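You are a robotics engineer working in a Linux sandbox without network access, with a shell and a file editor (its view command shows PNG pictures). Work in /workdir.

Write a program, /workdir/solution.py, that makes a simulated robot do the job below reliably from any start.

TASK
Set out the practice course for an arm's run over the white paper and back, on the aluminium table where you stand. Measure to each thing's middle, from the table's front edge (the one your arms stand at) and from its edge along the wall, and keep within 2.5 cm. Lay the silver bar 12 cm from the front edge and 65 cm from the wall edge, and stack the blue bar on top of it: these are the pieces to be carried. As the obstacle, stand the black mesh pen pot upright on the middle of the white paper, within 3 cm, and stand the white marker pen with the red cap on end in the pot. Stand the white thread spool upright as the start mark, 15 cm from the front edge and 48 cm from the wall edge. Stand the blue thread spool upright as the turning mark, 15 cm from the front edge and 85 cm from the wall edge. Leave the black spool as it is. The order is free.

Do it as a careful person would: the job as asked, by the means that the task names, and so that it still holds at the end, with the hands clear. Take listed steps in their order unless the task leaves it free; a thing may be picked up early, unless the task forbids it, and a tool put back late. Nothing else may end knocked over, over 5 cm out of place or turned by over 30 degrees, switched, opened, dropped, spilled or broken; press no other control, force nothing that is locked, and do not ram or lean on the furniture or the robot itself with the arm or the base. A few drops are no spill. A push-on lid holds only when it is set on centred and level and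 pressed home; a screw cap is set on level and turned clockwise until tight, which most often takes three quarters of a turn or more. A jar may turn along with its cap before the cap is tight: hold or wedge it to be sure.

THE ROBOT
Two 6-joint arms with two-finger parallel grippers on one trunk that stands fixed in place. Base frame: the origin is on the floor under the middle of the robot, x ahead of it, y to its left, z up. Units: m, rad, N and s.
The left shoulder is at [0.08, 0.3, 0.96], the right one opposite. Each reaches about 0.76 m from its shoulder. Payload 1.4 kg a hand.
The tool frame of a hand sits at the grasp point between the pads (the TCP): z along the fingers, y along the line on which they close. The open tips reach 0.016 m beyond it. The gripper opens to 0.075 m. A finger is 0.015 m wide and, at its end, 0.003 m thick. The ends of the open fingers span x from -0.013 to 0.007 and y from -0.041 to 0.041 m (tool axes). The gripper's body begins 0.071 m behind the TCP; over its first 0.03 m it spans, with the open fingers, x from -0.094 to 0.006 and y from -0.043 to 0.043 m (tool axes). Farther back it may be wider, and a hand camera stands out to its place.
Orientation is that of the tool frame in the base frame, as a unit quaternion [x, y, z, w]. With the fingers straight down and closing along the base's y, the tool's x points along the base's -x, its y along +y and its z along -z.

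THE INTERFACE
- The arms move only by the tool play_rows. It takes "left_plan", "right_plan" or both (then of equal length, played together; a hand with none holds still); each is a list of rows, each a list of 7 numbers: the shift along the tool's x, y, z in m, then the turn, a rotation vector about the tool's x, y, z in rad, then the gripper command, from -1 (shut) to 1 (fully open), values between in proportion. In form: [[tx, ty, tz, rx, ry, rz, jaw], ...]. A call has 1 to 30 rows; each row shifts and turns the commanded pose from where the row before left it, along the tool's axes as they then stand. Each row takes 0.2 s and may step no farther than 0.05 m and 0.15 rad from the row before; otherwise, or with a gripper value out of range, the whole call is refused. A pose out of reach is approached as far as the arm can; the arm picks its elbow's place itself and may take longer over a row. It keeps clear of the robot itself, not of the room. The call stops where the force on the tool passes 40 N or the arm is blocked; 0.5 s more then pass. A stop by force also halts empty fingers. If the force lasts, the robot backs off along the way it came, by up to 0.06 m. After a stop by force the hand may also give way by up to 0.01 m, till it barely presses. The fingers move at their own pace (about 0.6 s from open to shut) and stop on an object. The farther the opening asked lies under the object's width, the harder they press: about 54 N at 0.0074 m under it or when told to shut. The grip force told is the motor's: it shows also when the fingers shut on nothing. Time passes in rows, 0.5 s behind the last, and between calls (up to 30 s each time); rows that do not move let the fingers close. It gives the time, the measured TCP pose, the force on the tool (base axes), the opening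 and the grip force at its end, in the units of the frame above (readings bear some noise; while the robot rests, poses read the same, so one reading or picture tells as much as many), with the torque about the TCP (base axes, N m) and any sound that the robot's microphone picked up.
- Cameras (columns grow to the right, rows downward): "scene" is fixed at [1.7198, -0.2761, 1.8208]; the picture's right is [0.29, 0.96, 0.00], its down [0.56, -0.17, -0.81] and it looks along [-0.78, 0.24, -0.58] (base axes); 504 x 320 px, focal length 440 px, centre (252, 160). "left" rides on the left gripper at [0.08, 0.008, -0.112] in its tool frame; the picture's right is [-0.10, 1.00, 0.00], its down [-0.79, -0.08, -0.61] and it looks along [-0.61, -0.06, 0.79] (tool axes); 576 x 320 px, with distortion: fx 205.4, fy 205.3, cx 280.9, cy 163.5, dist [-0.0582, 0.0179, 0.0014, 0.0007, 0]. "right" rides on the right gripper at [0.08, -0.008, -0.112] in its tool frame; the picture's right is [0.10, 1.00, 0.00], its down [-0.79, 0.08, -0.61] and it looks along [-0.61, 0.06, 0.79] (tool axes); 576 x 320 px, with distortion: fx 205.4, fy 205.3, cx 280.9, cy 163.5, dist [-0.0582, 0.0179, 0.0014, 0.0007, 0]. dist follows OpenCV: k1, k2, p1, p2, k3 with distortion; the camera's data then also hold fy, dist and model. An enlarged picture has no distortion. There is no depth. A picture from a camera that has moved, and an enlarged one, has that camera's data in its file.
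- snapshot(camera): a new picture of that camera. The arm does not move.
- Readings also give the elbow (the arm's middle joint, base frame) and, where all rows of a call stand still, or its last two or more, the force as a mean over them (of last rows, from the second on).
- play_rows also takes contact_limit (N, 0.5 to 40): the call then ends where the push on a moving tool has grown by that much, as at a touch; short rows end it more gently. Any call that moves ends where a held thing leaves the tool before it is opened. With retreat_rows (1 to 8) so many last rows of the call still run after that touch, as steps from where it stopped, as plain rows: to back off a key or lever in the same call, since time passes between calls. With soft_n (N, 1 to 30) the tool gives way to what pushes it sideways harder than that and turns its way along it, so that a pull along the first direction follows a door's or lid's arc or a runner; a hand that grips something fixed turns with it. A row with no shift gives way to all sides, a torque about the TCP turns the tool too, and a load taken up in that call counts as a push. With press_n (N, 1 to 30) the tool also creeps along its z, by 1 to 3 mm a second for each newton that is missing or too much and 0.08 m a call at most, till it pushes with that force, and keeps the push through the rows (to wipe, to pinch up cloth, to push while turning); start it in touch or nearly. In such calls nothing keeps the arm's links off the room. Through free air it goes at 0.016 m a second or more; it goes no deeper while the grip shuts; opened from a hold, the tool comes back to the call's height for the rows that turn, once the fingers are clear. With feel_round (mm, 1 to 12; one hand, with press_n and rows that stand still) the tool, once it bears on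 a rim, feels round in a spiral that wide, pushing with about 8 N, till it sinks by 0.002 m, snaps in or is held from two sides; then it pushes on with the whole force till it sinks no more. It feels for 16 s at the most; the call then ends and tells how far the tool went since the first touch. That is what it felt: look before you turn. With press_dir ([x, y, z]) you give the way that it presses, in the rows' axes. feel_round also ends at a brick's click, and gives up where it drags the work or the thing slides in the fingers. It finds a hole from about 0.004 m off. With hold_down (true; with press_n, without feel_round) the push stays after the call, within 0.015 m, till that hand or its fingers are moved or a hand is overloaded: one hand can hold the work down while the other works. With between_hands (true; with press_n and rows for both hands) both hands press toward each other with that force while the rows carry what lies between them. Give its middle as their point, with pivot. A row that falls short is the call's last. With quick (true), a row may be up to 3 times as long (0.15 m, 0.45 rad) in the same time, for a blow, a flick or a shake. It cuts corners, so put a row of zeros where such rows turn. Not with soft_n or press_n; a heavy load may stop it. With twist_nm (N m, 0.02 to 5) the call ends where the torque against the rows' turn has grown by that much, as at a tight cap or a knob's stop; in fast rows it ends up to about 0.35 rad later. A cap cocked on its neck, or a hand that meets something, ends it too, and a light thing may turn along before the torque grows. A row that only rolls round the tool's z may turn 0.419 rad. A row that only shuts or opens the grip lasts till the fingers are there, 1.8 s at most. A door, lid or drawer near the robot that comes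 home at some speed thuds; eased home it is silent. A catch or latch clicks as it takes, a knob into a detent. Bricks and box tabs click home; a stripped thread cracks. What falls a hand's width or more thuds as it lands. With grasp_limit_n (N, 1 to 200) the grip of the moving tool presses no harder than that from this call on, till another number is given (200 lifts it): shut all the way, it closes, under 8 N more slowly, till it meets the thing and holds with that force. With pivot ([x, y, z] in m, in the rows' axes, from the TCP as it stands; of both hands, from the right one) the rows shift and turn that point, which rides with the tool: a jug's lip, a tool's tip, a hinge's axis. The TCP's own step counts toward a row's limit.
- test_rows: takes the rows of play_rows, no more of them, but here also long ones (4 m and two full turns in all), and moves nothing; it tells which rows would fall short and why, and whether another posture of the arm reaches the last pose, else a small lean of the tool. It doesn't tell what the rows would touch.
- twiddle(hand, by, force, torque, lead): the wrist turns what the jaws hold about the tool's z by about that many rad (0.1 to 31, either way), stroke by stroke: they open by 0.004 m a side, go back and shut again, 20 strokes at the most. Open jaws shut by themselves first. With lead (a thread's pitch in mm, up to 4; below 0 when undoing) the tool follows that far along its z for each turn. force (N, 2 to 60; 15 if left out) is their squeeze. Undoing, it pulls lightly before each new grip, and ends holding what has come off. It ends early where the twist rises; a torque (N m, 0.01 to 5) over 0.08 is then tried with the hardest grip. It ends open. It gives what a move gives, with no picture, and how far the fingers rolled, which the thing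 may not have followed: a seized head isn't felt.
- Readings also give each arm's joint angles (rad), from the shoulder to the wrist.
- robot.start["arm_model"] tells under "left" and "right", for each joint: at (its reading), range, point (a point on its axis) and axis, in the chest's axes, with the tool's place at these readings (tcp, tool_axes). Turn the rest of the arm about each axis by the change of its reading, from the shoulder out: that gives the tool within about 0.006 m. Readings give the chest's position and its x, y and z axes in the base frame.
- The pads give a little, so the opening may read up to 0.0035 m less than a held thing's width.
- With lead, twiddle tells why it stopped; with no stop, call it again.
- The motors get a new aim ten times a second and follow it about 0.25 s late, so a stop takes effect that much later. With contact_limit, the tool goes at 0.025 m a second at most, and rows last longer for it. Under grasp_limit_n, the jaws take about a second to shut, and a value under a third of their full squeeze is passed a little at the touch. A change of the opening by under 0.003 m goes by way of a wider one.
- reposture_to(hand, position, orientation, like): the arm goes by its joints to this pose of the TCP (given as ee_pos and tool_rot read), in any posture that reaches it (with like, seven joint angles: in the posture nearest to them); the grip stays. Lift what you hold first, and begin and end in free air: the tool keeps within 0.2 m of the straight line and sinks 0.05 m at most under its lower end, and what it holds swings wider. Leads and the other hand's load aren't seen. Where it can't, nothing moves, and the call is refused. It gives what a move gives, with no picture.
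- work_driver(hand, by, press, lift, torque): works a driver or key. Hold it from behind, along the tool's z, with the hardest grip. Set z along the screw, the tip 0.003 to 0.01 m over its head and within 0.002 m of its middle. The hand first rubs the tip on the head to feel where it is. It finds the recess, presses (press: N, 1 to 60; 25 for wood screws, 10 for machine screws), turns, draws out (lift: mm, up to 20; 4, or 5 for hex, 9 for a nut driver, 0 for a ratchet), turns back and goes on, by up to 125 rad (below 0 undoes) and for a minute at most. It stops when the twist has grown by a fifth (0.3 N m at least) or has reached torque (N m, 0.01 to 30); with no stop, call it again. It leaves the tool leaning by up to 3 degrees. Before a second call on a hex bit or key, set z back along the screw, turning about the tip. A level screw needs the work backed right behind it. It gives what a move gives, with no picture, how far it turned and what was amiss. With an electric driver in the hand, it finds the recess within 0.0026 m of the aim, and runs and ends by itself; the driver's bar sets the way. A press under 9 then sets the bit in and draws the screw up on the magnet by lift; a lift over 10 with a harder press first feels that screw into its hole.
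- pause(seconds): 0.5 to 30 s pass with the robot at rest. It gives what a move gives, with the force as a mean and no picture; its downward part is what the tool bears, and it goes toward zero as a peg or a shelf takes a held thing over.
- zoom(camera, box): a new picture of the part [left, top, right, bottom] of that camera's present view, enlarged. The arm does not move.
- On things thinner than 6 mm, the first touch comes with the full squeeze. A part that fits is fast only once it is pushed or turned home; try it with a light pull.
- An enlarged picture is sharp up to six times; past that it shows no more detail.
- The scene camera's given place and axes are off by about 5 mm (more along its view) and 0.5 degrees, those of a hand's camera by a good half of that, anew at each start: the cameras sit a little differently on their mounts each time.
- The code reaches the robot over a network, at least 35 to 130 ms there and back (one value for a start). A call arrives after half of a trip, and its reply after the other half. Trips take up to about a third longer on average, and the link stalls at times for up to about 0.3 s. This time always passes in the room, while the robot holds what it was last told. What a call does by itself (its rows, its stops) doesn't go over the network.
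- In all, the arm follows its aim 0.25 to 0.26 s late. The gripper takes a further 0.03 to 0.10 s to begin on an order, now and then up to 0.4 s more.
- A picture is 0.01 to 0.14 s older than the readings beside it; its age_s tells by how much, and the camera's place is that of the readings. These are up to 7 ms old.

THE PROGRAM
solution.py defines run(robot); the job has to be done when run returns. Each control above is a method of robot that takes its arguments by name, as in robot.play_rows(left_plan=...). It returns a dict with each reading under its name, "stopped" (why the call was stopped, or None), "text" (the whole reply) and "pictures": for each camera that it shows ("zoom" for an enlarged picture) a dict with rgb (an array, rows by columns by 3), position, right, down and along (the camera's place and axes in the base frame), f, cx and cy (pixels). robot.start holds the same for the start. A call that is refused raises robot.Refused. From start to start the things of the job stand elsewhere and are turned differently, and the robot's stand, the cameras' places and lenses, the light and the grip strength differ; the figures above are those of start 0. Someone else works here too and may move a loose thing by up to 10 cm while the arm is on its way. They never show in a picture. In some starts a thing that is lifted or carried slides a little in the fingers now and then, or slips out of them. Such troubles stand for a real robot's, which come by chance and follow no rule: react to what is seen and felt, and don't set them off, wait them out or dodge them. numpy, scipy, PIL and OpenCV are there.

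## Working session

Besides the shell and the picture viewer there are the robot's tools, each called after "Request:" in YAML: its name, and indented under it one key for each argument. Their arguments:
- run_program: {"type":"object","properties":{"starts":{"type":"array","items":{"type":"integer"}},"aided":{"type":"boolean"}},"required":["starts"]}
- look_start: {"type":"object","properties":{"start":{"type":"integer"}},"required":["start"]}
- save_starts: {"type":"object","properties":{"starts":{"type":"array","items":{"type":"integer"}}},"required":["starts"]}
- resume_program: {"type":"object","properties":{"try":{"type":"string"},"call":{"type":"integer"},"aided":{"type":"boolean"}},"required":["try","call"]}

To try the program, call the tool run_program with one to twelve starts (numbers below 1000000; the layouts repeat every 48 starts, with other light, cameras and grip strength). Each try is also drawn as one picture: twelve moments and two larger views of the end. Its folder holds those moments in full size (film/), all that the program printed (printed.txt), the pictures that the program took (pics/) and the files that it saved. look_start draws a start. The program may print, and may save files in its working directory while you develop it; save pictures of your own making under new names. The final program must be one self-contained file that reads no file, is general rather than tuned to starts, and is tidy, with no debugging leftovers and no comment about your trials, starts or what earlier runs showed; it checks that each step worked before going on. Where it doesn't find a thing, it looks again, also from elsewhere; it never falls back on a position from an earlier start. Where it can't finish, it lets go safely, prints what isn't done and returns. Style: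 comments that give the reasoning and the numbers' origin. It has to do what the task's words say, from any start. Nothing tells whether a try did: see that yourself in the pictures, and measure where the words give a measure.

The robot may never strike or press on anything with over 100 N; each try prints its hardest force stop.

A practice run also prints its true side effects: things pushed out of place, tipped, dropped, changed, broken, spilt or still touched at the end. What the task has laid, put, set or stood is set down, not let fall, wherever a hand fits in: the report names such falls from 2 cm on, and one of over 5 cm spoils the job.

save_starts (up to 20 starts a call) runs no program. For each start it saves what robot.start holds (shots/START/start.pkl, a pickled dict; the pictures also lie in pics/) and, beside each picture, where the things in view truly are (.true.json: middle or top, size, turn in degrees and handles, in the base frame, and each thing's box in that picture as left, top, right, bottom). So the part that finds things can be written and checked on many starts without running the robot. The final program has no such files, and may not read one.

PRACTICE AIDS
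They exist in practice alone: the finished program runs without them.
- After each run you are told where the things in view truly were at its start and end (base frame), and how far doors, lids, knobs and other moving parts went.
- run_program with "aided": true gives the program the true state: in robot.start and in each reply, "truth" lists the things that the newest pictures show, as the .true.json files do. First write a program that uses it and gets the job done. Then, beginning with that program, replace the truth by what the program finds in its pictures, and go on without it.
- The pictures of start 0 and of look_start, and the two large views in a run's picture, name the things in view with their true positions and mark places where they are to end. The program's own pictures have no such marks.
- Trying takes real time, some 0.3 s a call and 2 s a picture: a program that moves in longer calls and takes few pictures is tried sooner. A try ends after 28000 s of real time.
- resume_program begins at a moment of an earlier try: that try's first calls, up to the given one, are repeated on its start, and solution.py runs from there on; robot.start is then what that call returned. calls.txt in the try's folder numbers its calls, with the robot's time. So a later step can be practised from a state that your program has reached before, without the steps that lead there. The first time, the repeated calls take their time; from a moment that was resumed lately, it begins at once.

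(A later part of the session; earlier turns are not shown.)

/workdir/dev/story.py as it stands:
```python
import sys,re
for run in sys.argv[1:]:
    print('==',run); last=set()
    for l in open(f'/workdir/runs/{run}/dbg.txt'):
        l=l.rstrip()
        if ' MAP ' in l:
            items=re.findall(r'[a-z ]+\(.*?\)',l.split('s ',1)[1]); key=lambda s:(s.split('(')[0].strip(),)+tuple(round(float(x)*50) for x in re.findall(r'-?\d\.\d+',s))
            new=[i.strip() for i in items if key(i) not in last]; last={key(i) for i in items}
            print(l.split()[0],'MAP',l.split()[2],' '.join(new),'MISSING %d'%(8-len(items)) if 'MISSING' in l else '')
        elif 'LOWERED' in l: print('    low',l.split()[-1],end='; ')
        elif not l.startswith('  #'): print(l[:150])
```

Request:
run_program:
  starts: [501,503,504,506,507,509,510,480,482,495,497,500]
  aided: true

```text
start 501: the program ran to its end; ended at 501 s after 471 calls; force stops 0; side effects: none; picture: runs/032_start501/film.png
truly, at the start (base frame, m): raw aluminium bar middle [0.676, 0.06, 0.863], turned -87.0 degrees; aluminium table top top [0.822, 0.096, 0.85], turned -90.0 degrees; finished anodised bar middle [0.618, 0.3, 0.862], turned -158.0 degrees; pen pot middle [0.693, -0.241, 0.899], turned 81.0 degrees; sheet of paper middle [0.668, 0.052, 0.85]; marker pen middle [0.432, 0.245, 0.859], turned 164.0 degrees; part-used thread spool middle [0.396, -0.072, 0.895], turned -42.0 degrees; part-used thread spool middle [0.463, -0.376, 0.895], turned 75.0 degrees; thread spool middle [0.597, 0.445, 0.895], turned -90.0 degrees; computer plug middle [0.38, -0.6, 0.838], turned -90.0 degrees; power lead middle [0.586, -0.601, 0.836]
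truly, at the end (base frame, m): raw aluminium bar middle [0.43, 0.049, 0.862], turned -90.0 degrees; aluminium table top top [0.822, 0.096, 0.85], turned -90.0 degrees; finished anodised bar middle [0.432, 0.049, 0.887], turned -90.0 degrees; pen pot middle [0.678, 0.049, 0.899], turned 84.0 degrees; sheet of paper middle [0.673, 0.038, 0.85]; marker pen middle [0.687, 0.043, 0.918], turned -23.0 degrees; part-used thread spool middle [0.459, 0.218, 0.895], turned -5.0 degrees; part-used thread spool middle [0.457, -0.153, 0.895], turned 106.0 degrees; computer plug middle [0.38, -0.6, 0.838], turned -90.0 degrees; thread spool middle [0.597, 0.445, 0.895], turned -90.0 degrees
truly, parts that move: main switch turns from 0 (shut) to 90 (open) degrees: 90 at the start, 90 to 90 on the way, 90 at the end; feeder ram slides from 0 (shut) to 124 (open) mm: 0 at the start, 0 to 0 on the way, 0 at the end
The course is set out.

start 503: the program ran to its end; ended at 437 s after 388 calls; force stops 0; side effects: none; picture: runs/032_start503/film.png
truly, at the start (base frame, m): raw aluminium bar middle [0.66, 0.008, 0.863], turned -88.0 degrees; aluminium table top top [0.822, 0.046, 0.85], turned -90.0 degrees; finished anodised bar middle [0.624, 0.255, 0.862], turned 143.0 degrees; pen pot middle [0.67, -0.28, 0.899], turned 92.0 degrees; sheet of paper middle [0.668, 0.002, 0.85]; marker pen middle [0.365, 0.106, 0.859], turned 44.0 degrees; part-used thread spool middle [0.429, -0.146, 0.895], turned -134.0 degrees; part-used thread spool middle [0.505, -0.279, 0.895], turned -22.0 degrees; thread spool middle [0.597, 0.395, 0.895], turned -90.0 degrees; computer plug middle [0.38, -0.65, 0.838], turned -90.0 degrees; power lead middle [0.586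, -0.651, 0.836]
truly, at the end (base frame, m): aluminium table top top [0.822, 0.046, 0.85], turned -90.0 degrees; finished anodised bar middle [0.436, -0.008, 0.887], turned 90.0 degrees; pen pot middle [0.673, -0.004, 0.899], turned 93.0 degrees; sheet of paper middle [0.671, -0.014, 0.85]; marker pen middle [0.686, -0.012, 0.92], turned -27.0 degrees; part-used thread spool middle [0.462, 0.168, 0.895], turned -102.0 degrees; part-used thread spool middle [0.459, -0.199, 0.895], turned -10.0 degrees; computer plug middle [0.38, -0.65, 0.838], turned -90.0 degrees
truly, parts that move: main switch turns from 0 (shut) to 90 (open) degrees: 90 at the start, 90 to 90 on the way, 90 at the end; feeder ram slides from 0 (shut) to 124 (open) mm: 0 at the start, 0 to 0 on the way, 0 at the end
The course is set out.

start 504: the program ran to its end; ended at 554 s after 508 calls; force stops 0; side effects: none; picture: runs/032_start504/film.png
truly, at the start (base frame, m): raw aluminium bar middle [0.722, 0.098, 0.863], turned -88.0 degrees; aluminium table top top [0.871, 0.146, 0.85], turned -90.0 degrees; finished anodised bar middle [0.631, 0.381, 0.862], turned 103.0 degrees; pen pot middle [0.613, -0.202, 0.899], turned 169.0 degrees; sheet of paper middle [0.718, 0.102, 0.85]; marker pen middle [0.505, 0.084, 0.859], turned -96.0 degrees; part-used thread spool middle [0.445, -0.099, 0.895], turned 85.0 degrees; part-used thread spool middle [0.491, -0.297, 0.895], turned -49.0 degrees; computer plug middle [0.43, -0.55, 0.838], turned -90.0 degrees; thread spool middle [0.647, 0.495, 0.895], turned -90.0 degrees; power lead middle [0.636, -0.551, 0.836]; keyboard lead middle [0.674, -0.603, 0.82]
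truly, at the end (base frame, m): raw aluminium bar middle [0.48, 0.097, 0.862], turned -90.0 degrees; aluminium table top top [0.871, 0.146, 0.85], turned -90.0 degrees; finished anodised bar middle [0.481, 0.097, 0.887], turned 90.0 degrees; pen pot middle [0.717, 0.098, 0.899], turned -161.0 degrees; sheet of paper middle [0.719, 0.096, 0.85]; marker pen middle [0.73, 0.098, 0.919], turned -16.0 degrees; part-used thread spool middle [0.511, 0.268, 0.895], turned 127.0 degrees; part-used thread spool middle [0.507, -0.102, 0.895], turned -25.0 degrees; computer plug middle [0.43, -0.55, 0.838], turned -90.0 degrees
truly, parts that move: main switch turns from 0 (shut) to 90 (open) degrees: 90 at the start, 90 to 90 on the way, 90 at the end; feeder ram slides from 0 (shut) to 124 (open) mm: 0 at the start, 0 to 0 on the way, 0 at the end
Looking again: the fingers closed to 0.000 m on the marker
The course is set out.

start 506: the program ran to its end; ended at 661 s after 565 calls; force stops 0; side effects: none; picture: runs/032_start506/film.png
truly, at the start (base frame, m): raw aluminium bar middle [0.732, 0.141, 0.863], turned -87.0 degrees; aluminium table top top [0.871, 0.196, 0.85], turned -90.0 degrees; finished anodised bar middle [0.65, 0.396, 0.862], turned 135.0 degrees; pen pot middle [0.723, -0.114, 0.899], turned 90.0 degrees; sheet of paper middle [0.718, 0.152, 0.85]; marker pen middle [0.543, 0.179, 0.859], turned 90.0 degrees; part-used thread spool middle [0.484, -0.07, 0.895], turned -134.0 degrees; part-used thread spool middle [0.538, -0.2, 0.895], turned 117.0 degrees; computer plug middle [0.43, -0.5, 0.838], turned -90.0 degrees; power lead middle [0.636, -0.501, 0.836]; thread spool middle [0.647, 0.545, 0.895], turned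 -90.0 degrees; keyboard lead middle [0.674, -0.553, 0.82]
truly, at the end (base frame, m): raw aluminium bar middle [0.486, 0.142, 0.862], turned -91.0 degrees; aluminium table top top [0.871, 0.196, 0.85], turned -90.0 degrees; finished anodised bar middle [0.489, 0.144, 0.887], turned 90.0 degrees; pen pot middle [0.716, 0.151, 0.899], turned 101.0 degrees; sheet of paper middle [0.71, 0.148, 0.85]; marker pen middle [0.717, 0.145, 0.916], turned -31.0 degrees; part-used thread spool middle [0.513, 0.319, 0.895], turned -91.0 degrees; part-used thread spool middle [0.508, -0.052, 0.895], turned 134.0 degrees; computer plug middle [0.43, -0.5, 0.838], turned -90.0 degrees
truly, parts that move: main switch turns from 0 (shut) to 90 (open) degrees: 90 at the start, 90 to 90 on the way, 90 at the end; feeder ram slides from 0 (shut) to 124 (open) mm: 0 at the start, 0 to 0 on the way, 0 at the end
Looking again: the left arm was stopped: stopped in row 12 (left hand): the held thing left the tool; the commanded pose is now the measured one
The course is set out.

start 507: the program ran to its end; ended at 445 s after 391 calls; force stops 0; side effects: none; picture: runs/032_start507/film.png
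truly, at the start (base frame, m): raw aluminium bar middle [0.672, 0.098, 0.863], turned -88.0 degrees; aluminium table top top [0.822, 0.146, 0.85], turned -90.0 degrees; finished anodised bar middle [0.619, 0.323, 0.862], turned 95.0 degrees; pen pot middle [0.634, -0.093, 0.899], turned -13.0 degrees; sheet of paper middle [0.668, 0.102, 0.85]; marker pen middle [0.384, 0.221, 0.859], turned -98.0 degrees; part-used thread spool middle [0.427, -0.036, 0.895], turned 63.0 degrees; part-used thread spool middle [0.446, -0.311, 0.895], turned 166.0 degrees; computer plug middle [0.38, -0.55, 0.838], turned -90.0 degrees; thread spool middle [0.597, 0.495, 0.895], turned -90.0 degrees; power lead middle [0.586, -0.551, 0.836]; keyboard lead middle [0.624, -0.603, 0.82]
truly, at the end (base frame, m): raw aluminium bar middle [0.429, 0.089, 0.862], turned -90.0 degrees; aluminium table top top [0.822, 0.146, 0.85], turned -90.0 degrees; finished anodised bar middle [0.434, 0.086, 0.887], turned 89.0 degrees; pen pot middle [0.672, 0.111, 0.899], turned -12.0 degrees; sheet of paper middle [0.671, 0.113, 0.85]; marker pen middle [0.687, 0.107, 0.92], turned -16.0 degrees; part-used thread spool middle [0.457, 0.261, 0.895], turned 100.0 degrees; part-used thread spool middle [0.46, -0.106, 0.895], turned -169.0 degrees; computer plug middle [0.38, -0.55, 0.838], turned -90.0 degrees
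truly, parts that move: main switch turns from 0 (shut) to 90 (open) degrees: 90 at the start, 90 to 90 on the way, 90 at the end; feeder ram slides from 0 (shut) to 124 (open) mm: 0 at the start, 0 to 0 on the way, 0 at the end
The course is set out.

start 509: the program ran to its end; ended at 428 s after 449 calls; force stops 0; side effects: none; picture: runs/032_start509/film.png
truly, at the start (base frame, m): raw aluminium bar middle [0.665, 0.049, 0.863], turned -87.0 degrees; aluminium table top top [0.822, 0.096, 0.85], turned -90.0 degrees; finished anodised bar middle [0.592, 0.272, 0.862], turned 58.0 degrees; pen pot middle [0.604, -0.2, 0.899], turned 179.0 degrees; sheet of paper middle [0.668, 0.052, 0.85]; marker pen middle [0.419, 0.142, 0.859], turned 32.0 degrees; part-used thread spool middle [0.422, -0.067, 0.895], turned -139.0 degrees; part-used thread spool middle [0.48, -0.215, 0.895], turned -43.0 degrees; thread spool middle [0.597, 0.445, 0.895], turned -90.0 degrees; power lead middle [0.586, -0.601, 0.836]; keyboard lead middle [0.624, -0.653, 0.82]
truly, at the end (base frame, m): raw aluminium bar middle [0.431, 0.042, 0.862], turned -90.0 degrees; aluminium table top top [0.822, 0.096, 0.85], turned -90.0 degrees; finished anodised bar middle [0.434, 0.041, 0.887], turned 90.0 degrees; pen pot middle [0.679, 0.048, 0.899], turned 154.0 degrees; sheet of paper middle [0.668, 0.036, 0.85]; marker pen middle [0.69, 0.042, 0.919], turned -25.0 degrees; part-used thread spool middle [0.459, 0.213, 0.895], turned -108.0 degrees; part-used thread spool middle [0.46, -0.158, 0.895], turned -35.0 degrees; computer plug middle [0.38, -0.6, 0.838], turned -90.0 degrees
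truly, parts that move: main switch turns from 0 (shut) to 90 (open) degrees: 90 at the start, 90 to 90 on the way, 90 at the end; feeder ram slides from 0 (shut) to 124 (open) mm: 0 at the start, 0 to 0 on the way, 0 at the end
The course is set out.

start 510: the program ran to its end; ended at 557 s after 565 calls; force stops 0; side effects: none; picture: runs/032_start510/film.png
truly, at the start (base frame, m): raw aluminium bar middle [0.676, 0.06, 0.863], turned -87.0 degrees; aluminium table top top [0.822, 0.096, 0.85], turned -90.0 degrees; finished anodised bar middle [0.643, 0.27, 0.862], turned -11.0 degrees; pen pot middle [0.655, -0.214, 0.899], turned -91.0 degrees; sheet of paper middle [0.668, 0.052, 0.85]; marker pen middle [0.425, 0.101, 0.859], turned 58.0 degrees; part-used thread spool middle [0.426, -0.056, 0.895], turned -51.0 degrees; part-used thread spool middle [0.477, -0.281, 0.895], turned -173.0 degrees; thread spool middle [0.597, 0.445, 0.895], turned -90.0 degrees; computer plug middle [0.38, -0.6, 0.838], turned -90.0 degrees; power lead middle [0.586, -0.601, 0.836]
truly, at the end (base frame, m): raw aluminium bar middle [0.428, 0.038, 0.862], turned -92.0 degrees; aluminium table top top [0.822, 0.096, 0.85], turned -90.0 degrees; finished anodised bar middle [0.429, 0.038, 0.887], turned -93.0 degrees; pen pot middle [0.668, 0.061, 0.899], turned -51.0 degrees; sheet of paper middle [0.656, 0.069, 0.85]; marker pen middle [0.68, 0.056, 0.919], turned -21.0 degrees; part-used thread spool middle [0.459, 0.21, 0.895], turned -20.0 degrees; part-used thread spool middle [0.459, -0.159, 0.895], turned -156.0 degrees; computer plug middle [0.38, -0.6, 0.838], turned -90.0 degrees
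truly, parts that move: main switch turns from 0 (shut) to 90 (open) degrees: 90 at the start, 90 to 90 on the way, 90 at the end; feeder ram slides from 0 (shut) to 124 (open) mm: 0 at the start, 0 to 0 on the way, 0 at the end
Looking again: no longer where it was: blue bar
The course is set out.

start 480: the program ran to its end; ended at 617 s after 551 calls; force stops 0; side effects: none; picture: runs/032_start480/film.png
truly, at the start (base frame, m): raw aluminium bar middle [0.712, 0.091, 0.863], turned -88.0 degrees; aluminium table top top [0.871, 0.146, 0.85], turned -90.0 degrees; finished anodised bar middle [0.688, 0.397, 0.862], turned 64.0 degrees; pen pot middle [0.743, -0.13, 0.899], turned 177.0 degrees; sheet of paper middle [0.718, 0.102, 0.85]; marker pen middle [0.501, 0.274, 0.859], turned -155.0 degrees; part-used thread spool middle [0.464, -0.03, 0.895], turned 70.0 degrees; part-used thread spool middle [0.479, -0.347, 0.895], turned 0.0 degrees; computer plug middle [0.43, -0.55, 0.838], turned -90.0 degrees; thread spool middle [0.647, 0.495, 0.895], turned -90.0 degrees; power lead middle [0.636, -0.551, 0.836]
truly, at the end (base frame, m): raw aluminium bar middle [0.48, 0.096, 0.862], turned -89.0 degrees; aluminium table top top [0.871, 0.146, 0.85], turned -90.0 degrees; finished anodised bar middle [0.479, 0.095, 0.887], turned 91.0 degrees; pen pot middle [0.717, 0.101, 0.899], turned 168.0 degrees; sheet of paper middle [0.714, 0.099, 0.85]; marker pen middle [0.731, 0.097, 0.919], turned -17.0 degrees; part-used thread spool middle [0.509, 0.267, 0.895], turned 105.0 degrees; part-used thread spool middle [0.508, -0.102, 0.895], turned 33.0 degrees; computer plug middle [0.43, -0.55, 0.838], turned -90.0 degrees
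truly, parts that move: main switch turns from 0 (shut) to 90 (open) degrees: 90 at the start, 90 to 90 on the way, 90 at the end; feeder ram slides from 0 (shut) to 124 (open) mm: 0 at the start, 0 to 0 on the way, 0 at the end
Looking again: the right arm was stopped: stopped in row 16 (right hand): the held thing left the tool; the commanded pose is now the measured one
The course is set out.

start 482: the program ran to its end; ended at 455 s after 392 calls; force stops 0; side effects: none; picture: runs/032_start482/film.png
truly, at the start (base frame, m): raw aluminium bar middle [0.725, 0.096, 0.863], turned -88.0 degrees; aluminium table top top [0.871, 0.146, 0.85], turned -90.0 degrees; finished anodised bar middle [0.653, 0.359, 0.862], turned -56.0 degrees; pen pot middle [0.611, -0.151, 0.899], turned -7.0 degrees; sheet of paper middle [0.718, 0.102, 0.85]; marker pen middle [0.453, 0.109, 0.859], turned -127.0 degrees; part-used thread spool middle [0.497, -0.02, 0.895], turned 162.0 degrees; part-used thread spool middle [0.575, -0.255, 0.895], turned 141.0 degrees; computer plug middle [0.43, -0.55, 0.838], turned -90.0 degrees; thread spool middle [0.647, 0.495, 0.895], turned -90.0 degrees; main switch middle [0.27, 0.58, 0.748], turned to 90.0 degrees (shut 0.0, open 90.0); power lead middle [0.636, -0.551, 0.836]; keyboard lead middle [0.674, -0.603, 0.82]
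truly, at the end (base frame, m): raw aluminium bar middle [0.481, 0.095, 0.862], turned -90.0 degrees; aluminium table top top [0.871, 0.146, 0.85], turned -90.0 degrees; finished anodised bar middle [0.478, 0.096, 0.887], turned -91.0 degrees; pen pot middle [0.72, 0.112, 0.899], turned -5.0 degrees; sheet of paper middle [0.72, 0.118, 0.85]; marker pen middle [0.732, 0.111, 0.919], turned -11.0 degrees; part-used thread spool middle [0.507, 0.266, 0.895], turned -166.0 degrees; part-used thread spool middle [0.508, -0.103, 0.895], turned 159.0 degrees; main switch middle [0.27, 0.58, 0.748], turned to 90.0 degrees (shut 0.0, open 90.0); computer plug middle [0.43, -0.55, 0.838], turned -90.0 degrees
truly, parts that move: main switch turns from 0 (shut) to 90 (open) degrees: 90 at the start, 90 to 90 on the way, 90 at the end; feeder ram slides from 0 (shut) to 124 (open) mm: 0 at the start, 0 to 0 on the way, 0 at the end
The course is set out.

start 495: the program ran to its end; ended at 571 s after 461 calls; force stops 0; side effects: none; picture: runs/032_start495/film.png
truly, at the start (base frame, m): raw aluminium bar middle [0.713, 0.159, 0.863], turned -88.0 degrees; aluminium table top top [0.871, 0.196, 0.85], turned -90.0 degrees; finished anodised bar middle [0.592, 0.354, 0.862], turned 115.0 degrees; pen pot middle [0.7, -0.19, 0.899], turned 98.0 degrees; sheet of paper middle [0.718, 0.152, 0.85]; marker pen middle [0.438, 0.321, 0.859], turned 50.0 degrees; part-used thread spool middle [0.499, 0.0, 0.895], turned 166.0 degrees; part-used thread spool middle [0.523, -0.266, 0.895], turned 90.0 degrees; computer plug middle [0.43, -0.5, 0.838], turned -90.0 degrees; power lead middle [0.636, -0.501, 0.836]; thread spool middle [0.647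, 0.545, 0.895], turned -90.0 degrees; keyboard lead middle [0.674, -0.553, 0.82]
truly, at the end (base frame, m): aluminium table top top [0.871, 0.196, 0.85], turned -90.0 degrees; finished anodised bar middle [0.486, 0.136, 0.887], turned 90.0 degrees; pen pot middle [0.716, 0.16, 0.899], turned 145.0 degrees; sheet of paper middle [0.717, 0.167, 0.85]; marker pen middle [0.722, 0.16, 0.916], turned -9.0 degrees; part-used thread spool middle [0.513, 0.31, 0.895], turned -159.0 degrees; part-used thread spool middle [0.508, -0.06, 0.895], turned 113.0 degrees; computer plug middle [0.43, -0.5, 0.838], turned -90.0 degrees
truly, parts that move: main switch turns from 0 (shut) to 90 (open) degrees: 90 at the start, 90 to 90 on the way, 90 at the end; feeder ram slides from 0 (shut) to 124 (open) mm: 0 at the start, 0 to 0 on the way, 0 at the end
The course is set out.

start 497: the program ran to its end; ended at 591 s after 569 calls; force stops 0; side effects: none; picture: runs/032_start497/film.png
truly, at the start (base frame, m): raw aluminium bar middle [0.716, 0.09, 0.863], turned -88.0 degrees; aluminium table top top [0.871, 0.146, 0.85], turned -90.0 degrees; finished anodised bar middle [0.659, 0.295, 0.862], turned -30.0 degrees; pen pot middle [0.636, -0.196, 0.899], turned -90.0 degrees; sheet of paper middle [0.718, 0.102, 0.85]; marker pen middle [0.49, 0.115, 0.859], turned 42.0 degrees; part-used thread spool middle [0.465, -0.086, 0.895], turned -42.0 degrees; part-used thread spool middle [0.51, -0.259, 0.895], turned 106.0 degrees; computer plug middle [0.43, -0.55, 0.838], turned -90.0 degrees; thread spool middle [0.647, 0.495, 0.895], turned -90.0 degrees; power lead middle [0.636, -0.551, 0.836]; keyboard lead middle [0.674, -0.603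, 0.82]
truly, at the end (base frame, m): raw aluminium bar middle [0.488, 0.093, 0.862], turned -90.0 degrees; aluminium table top top [0.871, 0.146, 0.85], turned -90.0 degrees; finished anodised bar middle [0.489, 0.092, 0.887], turned -90.0 degrees; pen pot middle [0.716, 0.108, 0.899], turned -38.0 degrees; sheet of paper middle [0.71, 0.105, 0.85]; marker pen middle [0.728, 0.105, 0.919], turned -9.0 degrees; part-used thread spool middle [0.507, 0.268, 0.895], turned -3.0 degrees; part-used thread spool middle [0.509, -0.1, 0.895], turned 126.0 degrees; computer plug middle [0.43, -0.55, 0.838], turned -90.0 degrees
truly, parts that move: main switch turns from 0 (shut) to 90 (open) degrees: 90 at the start, 90 to 90 on the way, 90 at the end; feeder ram slides from 0 (shut) to 124 (open) mm: 0 at the start, 0 to 0 on the way, 0 at the end
Looking again: the right arm stays 0.017 m off its aim
The course is set out.

start 500: the program ran to its end; ended at 485 s after 482 calls; force stops 0; side effects: none; picture: runs/032_start500/film.png
truly, at the start (base frame, m): raw aluminium bar middle [0.709, 0.06, 0.863], turned -87.0 degrees; aluminium table top top [0.871, 0.096, 0.85], turned -90.0 degrees; finished anodised bar middle [0.665, 0.357, 0.862], turned 87.0 degrees; pen pot middle [0.626, -0.286, 0.899], turned 179.0 degrees; sheet of paper middle [0.718, 0.052, 0.85]; marker pen middle [0.503, 0.288, 0.859], turned 141.0 degrees; part-used thread spool middle [0.443, -0.078, 0.895], turned 54.0 degrees; part-used thread spool middle [0.515, -0.22, 0.895], turned -152.0 degrees; thread spool middle [0.647, 0.445, 0.895], turned -90.0 degrees; computer plug middle [0.43, -0.6, 0.838], turned -90.0 degrees; power lead middle [0.636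, -0.601, 0.836]
truly, at the end (base frame, m): raw aluminium bar middle [0.482, 0.041, 0.862], turned -88.0 degrees; aluminium table top top [0.871, 0.096, 0.85], turned -90.0 degrees; finished anodised bar middle [0.483, 0.04, 0.887], turned 92.0 degrees; pen pot middle [0.724, 0.046, 0.899], turned -176.0 degrees; sheet of paper middle [0.711, 0.043, 0.85]; marker pen middle [0.737, 0.038, 0.919], turned -25.0 degrees; part-used thread spool middle [0.51, 0.213, 0.895], turned 88.0 degrees; part-used thread spool middle [0.509, -0.155, 0.895], turned -145.0 degrees; computer plug middle [0.43, -0.6, 0.838], turned -90.0 degrees
truly, parts that move: main switch turns from 0 (shut) to 90 (open) degrees: 90 at the start, 90 to 90 on the way, 90 at the end; feeder ram slides from 0 (shut) to 124 (open) mm: 0 at the start, 0 to 0 on the way, 0 at the end; escape key slides from 0 (shut) to 3 (open) mm: -0 at the start, -0 to -0 on the way, -0 at the end
The course is set out.
```

```bash
cd /workdir; python3 dev/story.py 032_start504 032_start497 032_start480 032_start506 | cut -c1-200
```

```text
== 032_start504
#34 MAP 25s paper(0.359,0.644) black s(0.289,0.250) blue sp(0.132,1.045) blue ba(0.273,0.364,13) marker(0.148,0.661,-96) white s(0.086,0.846) pot(0.253,0.949) silver (0.363,0.649,-177) 
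#34 MOVE 1s left marker(0.148,0.661,-96) -> marker(0.090,0.360,45) tilt 35/35 way 1 h3
    low -2.6; #89 MAP 0s marker(0.092,0.356,45) 
#89 MOVE 0s left silver (0.363,0.649,-177) -> silver (0.120,0.650,0) tilt 53/53 way 1 h3
    low -1.2; #143 MAP 0s silver (0.122,0.649,-180) 
#143 MOVE 0s left blue ba(0.273,0.365,13) -> blue ba(0.122,0.649,-180,top) tilt 50/50 way 3 h5
    low 4.4; #199 MAP 0s blue ba(0.122,0.649,0,top) 
#199 MOVE 1s left white s(0.086,0.846) -> white s(0.150,0.480) tilt 30/30 way 3 h10
    low -3.2; #253 MAP 0s white s(0.153,0.478) 
#253 MOVE 1s left pot(0.253,0.949) -> pot(0.358,0.644) tilt 75/75 way 2 h3
    low 1.1; #314 MAP 0s pot(0.354,0.647) 
#314 MOVE 1s right blue sp(0.131,1.044) -> blue sp(0.150,0.850) tilt 20/20 way 1 h3
    low 1.1; #365 MAP 0s blue sp(0.148,0.849) 
#365 MOVE 1s left marker(0.093,0.356,45) -> marker(0.354,0.647,lean0) tilt 15/95 way 3 h25
Looking again: the fingers closed to 0.000 m on the marker
#431 MAP 11s marker(0.123,0.407,37) 
#431 MOVE 0s left marker(0.123,0.407,37) -> marker(0.355,0.647,lean0) tilt 15/95 way 4 h25
    low 1.4; #508 MAP 0s paper(0.360,0.651) marker(0.377,0.655,-20,lean17) 
The course is set out.
== 032_start497
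#35 MAP 20s paper(0.361,0.646) black s(0.291,0.252) blue sp(0.152,1.007) blue ba(0.302,0.452,60) marker(0.132,0.632,41) white s(0.107,0.833) pot(0.278,0.944) silver (0.358,0.658,-177) 
#35 MOVE 1s left marker(0.132,0.632,41) -> marker(0.120,0.360,22) tilt 40/40 way 1 h3
    low -2.3; #90 MAP 1s black s(0.290,0.253) marker(0.123,0.362,22) 
#90 MOVE 0s left silver (0.359,0.658,-177) -> silver (0.120,0.650,0) tilt 53/53 way 1 h3
    low -0.4; #149 MAP 1s silver (0.130,0.654,-180) 
#149 MOVE 1s left blue ba(0.302,0.453,60) -> blue ba(0.090,0.540,0) tilt 53/53 way 1 h3
    low 1.5; #206 MAP 1s blue ba(0.092,0.543,1) 
#206 MOVE 1s left blue ba(0.092,0.543,1) -> blue ba(0.130,0.654,-179,top) tilt 20/20 way 2 h7
    low 1.9; #260 MAP 0s blue ba(0.130,0.656,0,top) 
#260 MOVE 1s left white s(0.108,0.833) -> white s(0.150,0.480) tilt 30/30 way 2 h10
    low -5.2; #316 MAP 1s white s(0.149,0.480) 
#316 MOVE 2s right pot(0.278,0.944) -> pot(0.359,0.646) tilt 72/77 way 1 h3
    low 5.1; Looking again: the right arm stays 0.017 m off its aim
#377 MAP 1s pot(0.299,0.937) 
#377 MOVE 1s right pot(0.299,0.937) -> pot(0.359,0.646) tilt 72/77 way 1 h3
    low 3.3; #438 MAP 0s pot(0.355,0.639) 
#438 MOVE 1s right blue sp(0.152,1.007) -> blue sp(0.150,0.850) tilt 20/20 way 1 h3
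    low -1.9; #491 MAP 1s blue sp(0.151,0.848) 
#491 MOVE 0s left marker(0.123,0.362,22) -> marker(0.355,0.639,lean0) tilt 15/95 way 2 h25
    low -4.6; #569 MAP 1s marker(0.375,0.643,-10,lean23) 
The course is set out.
== 032_start480
#34 MAP 20s paper(0.360,0.645) black s(0.290,0.250) blue sp(0.121,1.096) blue ba(0.330,0.348,155) marker(0.144,0.473,-155) white s(0.106,0.778) pot(0.385,0.878) silver (0.354,0.657,-178) 
#34 MOVE 1s left marker(0.144,0.473,-155) -> marker(0.090,0.360,45) tilt 0/0 way 1 h3
    low 0.0; #90 MAP 1s blue ba(0.331,0.349,154) marker(0.089,0.358,45) 
#90 MOVE 0s left silver (0.354,0.656,-177) -> silver (0.120,0.650,0) tilt 53/53 way 1 h3
    low -2.9; #145 MAP 1s silver (0.121,0.651,-179) 
#145 MOVE 1s left blue ba(0.331,0.349,154) -> blue ba(0.090,0.540,0) tilt 45/45 way 1 h3
    low 9.5; #197 MAP 1s blue ba(0.094,0.541,179) 
#197 MOVE 0s left blue ba(0.094,0.541,179) -> blue ba(0.121,0.651,-179,top) tilt 20/20 way 2 h6
    low -0.6; #250 MAP 0s blue ba(0.121,0.652,-179,top) 
#250 MOVE 1s left white s(0.106,0.778) -> white s(0.150,0.480) tilt 25/25 way 3 h10
    low -0.9; #303 MAP 0s white s(0.151,0.479) 
#303 MOVE 1s right pot(0.385,0.878) -> pot(0.359,0.645) tilt 75/79 way 1 h3
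Looking again: the right arm was stopped: stopped in row 16 (right hand): the held thing left the tool; the commanded pose is now the measured one
#370 MAP 19s black s(0.290,0.251) pot(0.383,0.744) 
#370 MOVE 0s left pot(0.383,0.744) -> pot(0.361,0.642) tilt 72/72 way 1 h3
    low -0.7; #425 MAP 0s black s(0.289,0.250) pot(0.357,0.645) 
#425 MOVE 0s right blue sp(0.120,1.095) -> blue sp(0.150,0.850) tilt 20/20 way 1 h3
    low -1.5; #476 MAP 0s blue sp(0.150,0.849) 
#476 MOVE 0s left marker(0.089,0.358,45) -> marker(0.357,0.645,lean0) tilt 10/90 way 2 h25
    low 2.3; #551 MAP 1s marker(0.377,0.643,-30,lean23) 
The course is set out.
== 032_start506
#32 MAP 24s paper(0.357,0.644) black s(0.286,0.250) blue sp(0.177,0.997) blue ba(0.290,0.399,46) marker(0.182,0.618,89) white s(0.123,0.867) pot(0.362,0.911) silver (0.371,0.656,-178) 
#32 MOVE 1s left marker(0.182,0.618,89) -> marker(0.090,0.360,45) tilt 40/40 way 1 h3
    low -1.9; #80 MAP 0s marker(0.088,0.359,46) 
#80 MOVE 0s left silver (0.372,0.655,-178) -> silver (0.120,0.650,0) tilt 53/53 way 1 h3
    low 14.8; #127 MAP 0s silver (0.127,0.653,180) 
#127 MOVE 0s left blue ba(0.290,0.400,44) -> blue ba(0.127,0.653,180,top) tilt 50/50 way 2 h5
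    low -1.8; #176 MAP 0s blue ba(0.128,0.655,4,top) 
#176 MOVE 1s left white s(0.122,0.867) -> white s(0.150,0.480) tilt 35/35 way 2 h3
    low -0.6; #225 MAP 0s white s(0.152,0.477) 
#225 MOVE 2s right pot(0.362,0.911) -> pot(0.120,0.810) tilt 65/65 way 1 h3
    low 4.5; #272 MAP 1s pot(0.125,0.797) 
#272 MOVE 1s left pot(0.125,0.797) -> pot(0.354,0.643) tilt 60/60 way 1 h3
    low 3.7; #322 MAP 0s paper(0.348,0.647) pot(0.351,0.645) 
#322 MOVE 0s right blue sp(0.178,0.996) -> blue sp(0.150,0.850) tilt 25/25 way 1 h3
    low -2.7; #365 MAP 1s blue sp(0.148,0.848) 
#365 MOVE 1s left marker(0.088,0.359,46) -> marker(0.352,0.645,lean0) tilt 15/95 way 2 h25
Looking again: the left arm was stopped: stopped in row 12 (left hand): the held thing left the tool; the commanded pose is now the measured one
#425 MAP 3s marker(0.121,0.341,35) 
#425 MOVE 2s left marker(0.121,0.341,35) -> marker(0.090,0.330,45) tilt 30/30 way 1 h3
    low 0.4; #470 MAP 0s marker(0.092,0.328,45) 
#470 MOVE 1s left marker(0.092,0.328,45) -> marker(0.342,0.642,lean0) tilt 15/95 way 3 h25
    low -1.2; #565 MAP 2s paper(0.350,0.648) marker(0.364,0.652,-40,lean29) 
The course is set out.
```

```bash
cd /workdir; grep -n -B22 "stays 0.017" runs/032_start497/dbg.txt | cut -c1-175; echo; grep -n -B16 "fingers closed to" runs/032_start504/dbg.txt | cut -c1-175
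```

```text
197-  #345 r go [0.679 0.129 0.978] y47 t79 r-7 err(ahead,side,up)[-0.2  0.9  5.1] [0.2 0.5 0. ] F[ 8.8  6.5 -1.3] w5.3 g50  
198-  #346 r go [0.679 0.129 0.978] y47 t79 r-7 err(ahead,side,up)[ 0.5 -0.3 16.8] [-0.3  1.4 -0.3] F[-5.5 -4.3 -1.3] w5.3 g50  
199-  #347 r go [0.679 0.128 1.009] y46 t81 r-7 err(ahead,side,up)[ -0.4   0.5 -23.8] [ 0.2 -2.2  0.2] F[10.8  6.8 -1. ] w5.3 g50  
200-  #348 r go [0.679 0.128 1.009] y46 t81 r-7 err(ahead,side,up)[-0.7 -0.9  1.3] [-0.3  0.1 -0.1] F[-3.9 -2.1 -3.4] w5.4 g50  
201-  #349 r go [0.679 0.129 0.979] y47 t79 r-7 err(ahead,side,up)[ 1.3  0.2 27.1] [-0.1  2.7 -0.2] F[-10.8  -7.1  -2.3] w5.4 g50  
202-  #350 r go [ 0.629 -0.16   1.006] y10 t78 r0 err(ahead,side,up)[  0.2   4.7 -18.6] [ 0.5 -1.6 -0.1] F[ 4.4  1.8 -2. ] w4.6 g50  
203-  #351 r go [ 0.63  -0.16   0.978] y10 t75 r0 err(ahead,side,up)[-1.4 -1.   7.6] [-0.2  1.   0.1] F[-0.2 -0.6  0.6] w4.6 g49  
204-  #352 r go [ 0.63  -0.16   0.978] y10 t75 r0 err(ahead,side,up)[-2.  -1.6  3.2] [-0.1  0.2  0.3] F[-5.1 -1.6 -0.3] w4.6 g50  
205-  #353 r go [ 0.63  -0.16   0.978] y10 t75 r0 err(ahead,side,up)[ 0.2  0.3 -0.7] [-0.  -0.1  0.3] F[-7.7 -2.7 -0.4] w4.6 g50  
206-  #354 PEEK above off(ahead,side,up) [11.9  3.   0.9] {'yaw': -81.0, 'tilt': 12, 'foot_top_z': [0.87, 0.984]}
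207-  #355 r go [ 0.631 -0.159  0.967] y10 t74 r0 err(ahead,side,up)[ 0.3 -2.3  2.5] [-0.4  0.2 -0.2] F[-3.4 -0.5 -2. ] w4.6 g50  
208-  #356 r go [ 0.631 -0.159  0.96 ] y10 t73 r0 err(ahead,side,up)[ 0.7  0.2 -2.2] [-0.2 -0.2 -0.1] F[-3.8 -1.1  0.7] w4.6 g50  
209-  #357 r go [ 0.631 -0.159  0.948] y10 t72 r0 err(ahead,side,up)[1.1 0.7 7.6] [ 0.3  0.9 -0. ] F[-4.3 -1.5 -0.1] w4.9 g50  
210-  #358 r go [ 0.632 -0.158  0.956] y11 t73 r0 err(ahead,side,up)[ 0.  -0.3 -0.4] [-0.  -0.2  0. ] F[-5.  -1.3 -0.7] w4.9 g50  
211-  #358 LOWERED 5.1
212-  #359 PEEK lowered off(ahead,side,up) [12.6  3.5  1. ] {'yaw': -81.0, 'tilt': 10, 'foot_top_z': [0.849, 0.961]}
213-  #360 r fingers 0.033 -> w32.5 grip 0.1 z0.9597 F[-3.3 -0.7 -0.5]
214-  #361 r fingers 0.034 -> w33.4 grip 0.0 z0.9598 F[-2.8 -0.5  1.1]
215-  #362 r go [ 0.634 -0.158  0.988] y11 t77 r0 err(ahead,side,up)[  0.7   0.2 -12.1] [-0.1 -1.2 -0.1] F[ 1.7  0.8 -1.1] w33.4 g0  
216-  #363 r go [ 0.634 -0.158  0.988] y11 t77 r0 err(ahead,side,up)[ 0.5 -0.9 -0.2] [-0.  -0.   0.1] F[1.3 0.4 1.3] w33.4 g0  
217-  #364 r go [ 0.59  -0.166  1.02 ] y11 t74 r0 err(ahead,side,up)[ 3.  -0.6  8. ] [ 0.1  1.5 -0.1] F[ 5.   0.9 -0.6] w33.4 g0  
218-  #365 r go [ 0.59  -0.166  1.02 ] y11 t74 r0 err(ahead,side,up)[ 0.3 -0.1  1.4] [ 0.1  0.2 -0.1] F[4.8 0.8 0.1] w33.4 g0  
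219:Looking again: the right arm stays 0.017 m off its aim

221-#365 MAP 0s paper(0.357,0.650) black s(0.289,0.249) blue sp(0.148,0.849) blue ba(0.122,0.649,0,top) silver (0.122,0.649,-180) marker(0.093,0.356,45) white s(0.153,0.478) p
222-#365 MOVE 1s left marker(0.093,0.356,45) -> marker(0.354,0.647,lean0) tilt 15/95 way 3 h25
223-  #366 l go [0.416 0.437 1.033] y45 t15 r0 err(ahead,side,up)[-0.4  0.9  2.4] [ 0.  -0.1 -0.6] F[-6.  -1.8 -4. ] w49.7 g0  
224-  #367 l go [0.48  0.424 0.944] y45 t15 r0 err(ahead,side,up)[-1.9  1.7  0.6] [-0.1 -0.2  0.1] F[-6.3 -0.8  1. ] w49.7 g0  
225-  #376 aim corr [ 1.1 -1.1  0. ] -1.3
226-  #377 l go [0.485 0.427 0.899] y44 t15 r0 err(ahead,side,up)[ 4.5 -1.6  4.7] [ 0.4  0.8 -0.3] F[-0.5  0.   2.2] w49.7 g0  
227-  #378 l go [0.485 0.427 0.899] y44 t15 r0 err(ahead,side,up)[ 0.1 -0.5 -2.6] [-0.1  0.1  0.3] F[-1.3  0.   0.7] w49.7 g0  
228-  #379 l go [0.488 0.43  0.869] y44 t15 r0 err(ahead,side,up)[-0.8 -0.7  2.5] [ 0.1 -0.2  0.1] F[ 0.1 -0.4  1.3] w49.7 g0  
229-  #380 l go [0.488 0.43  0.869] y44 t15 r0 err(ahead,side,up)[-0.6 -0.3 -1. ] [-0.  -0.2  0.1] F[-6.1 -2.2  0.8] w49.7 g0  
230-  #381 l fingers 0.000 -> w0.0 grip 41.7 z0.8685 F[2.5 0.7 3.4]
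231-  #382 PEEK lowered off(ahead,side,up) [-13.6 -63.3   2. ] {'yaw': 36.0, 'tilt': 108, 'foot_top_z': [0.847, 0.873]}
232-  #383 l fingers 0.028 -> w27.7 grip 0.1 z0.8692 F[-2.2 -0.4  1.9]
233-  #384 l fingers 0.050 -> w49.6 grip 0.0 z0.8701 F[ 1.8 -2.4  2.1]
234-  #385 l go [0.503 0.424 0.898] y43 t20 r-2 err(ahead,side,up)[ -6.9  11.9 -18.1] [ 0.6 -3.   2.9] F[-0.1  0.9 -3.7] w49.6 g0  
235-  #386 l go [0.503 0.424 0.898] y43 t20 r-2 err(ahead,side,up)[-0.6  3.8 -0.5] [ 0.2 -0.3  0.7] F[-1.7  0.6 -1.2] w49.6 g0  
236-  #387 l go [0.491 0.415 0.944] y43 t16 r-2 err(ahead,side,up)[2.3 0.3 3.3] [-0.2  0.7 -0.4] F[-6.4 -1.6 -3.3] w49.6 g0  
237:Looking again: the fingers closed to 0.000 m on the marker
```

```bash
cd /workdir; ls; wc -l src/*.py; cat build.sh
```

```text
__pycache__
build.sh
dev
mont.py
pics
runs
shots
sol_014.py
sol_023.py
sol_026.py
solution.py
src
src_010
src_012
src_013
src_014
src_023
src_026
src_029
src_030
src_031
src_032
start0
tab.py
view
  340 src/p1_model.py
  405 src/p2_vision.py
  149 src/p3_calib.py
  507 src/p4_plan.py
  423 src/p5_act.py
 1824 total
#!/bin/bash
cd /workdir; cat src/p*.py > solution.py; if [ "$1" != final ]; then cat dev/spy.py >> solution.py; fi; python3 -c "import ast;ast.parse(open('solution.py').read())"; wc -l solution.py
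```

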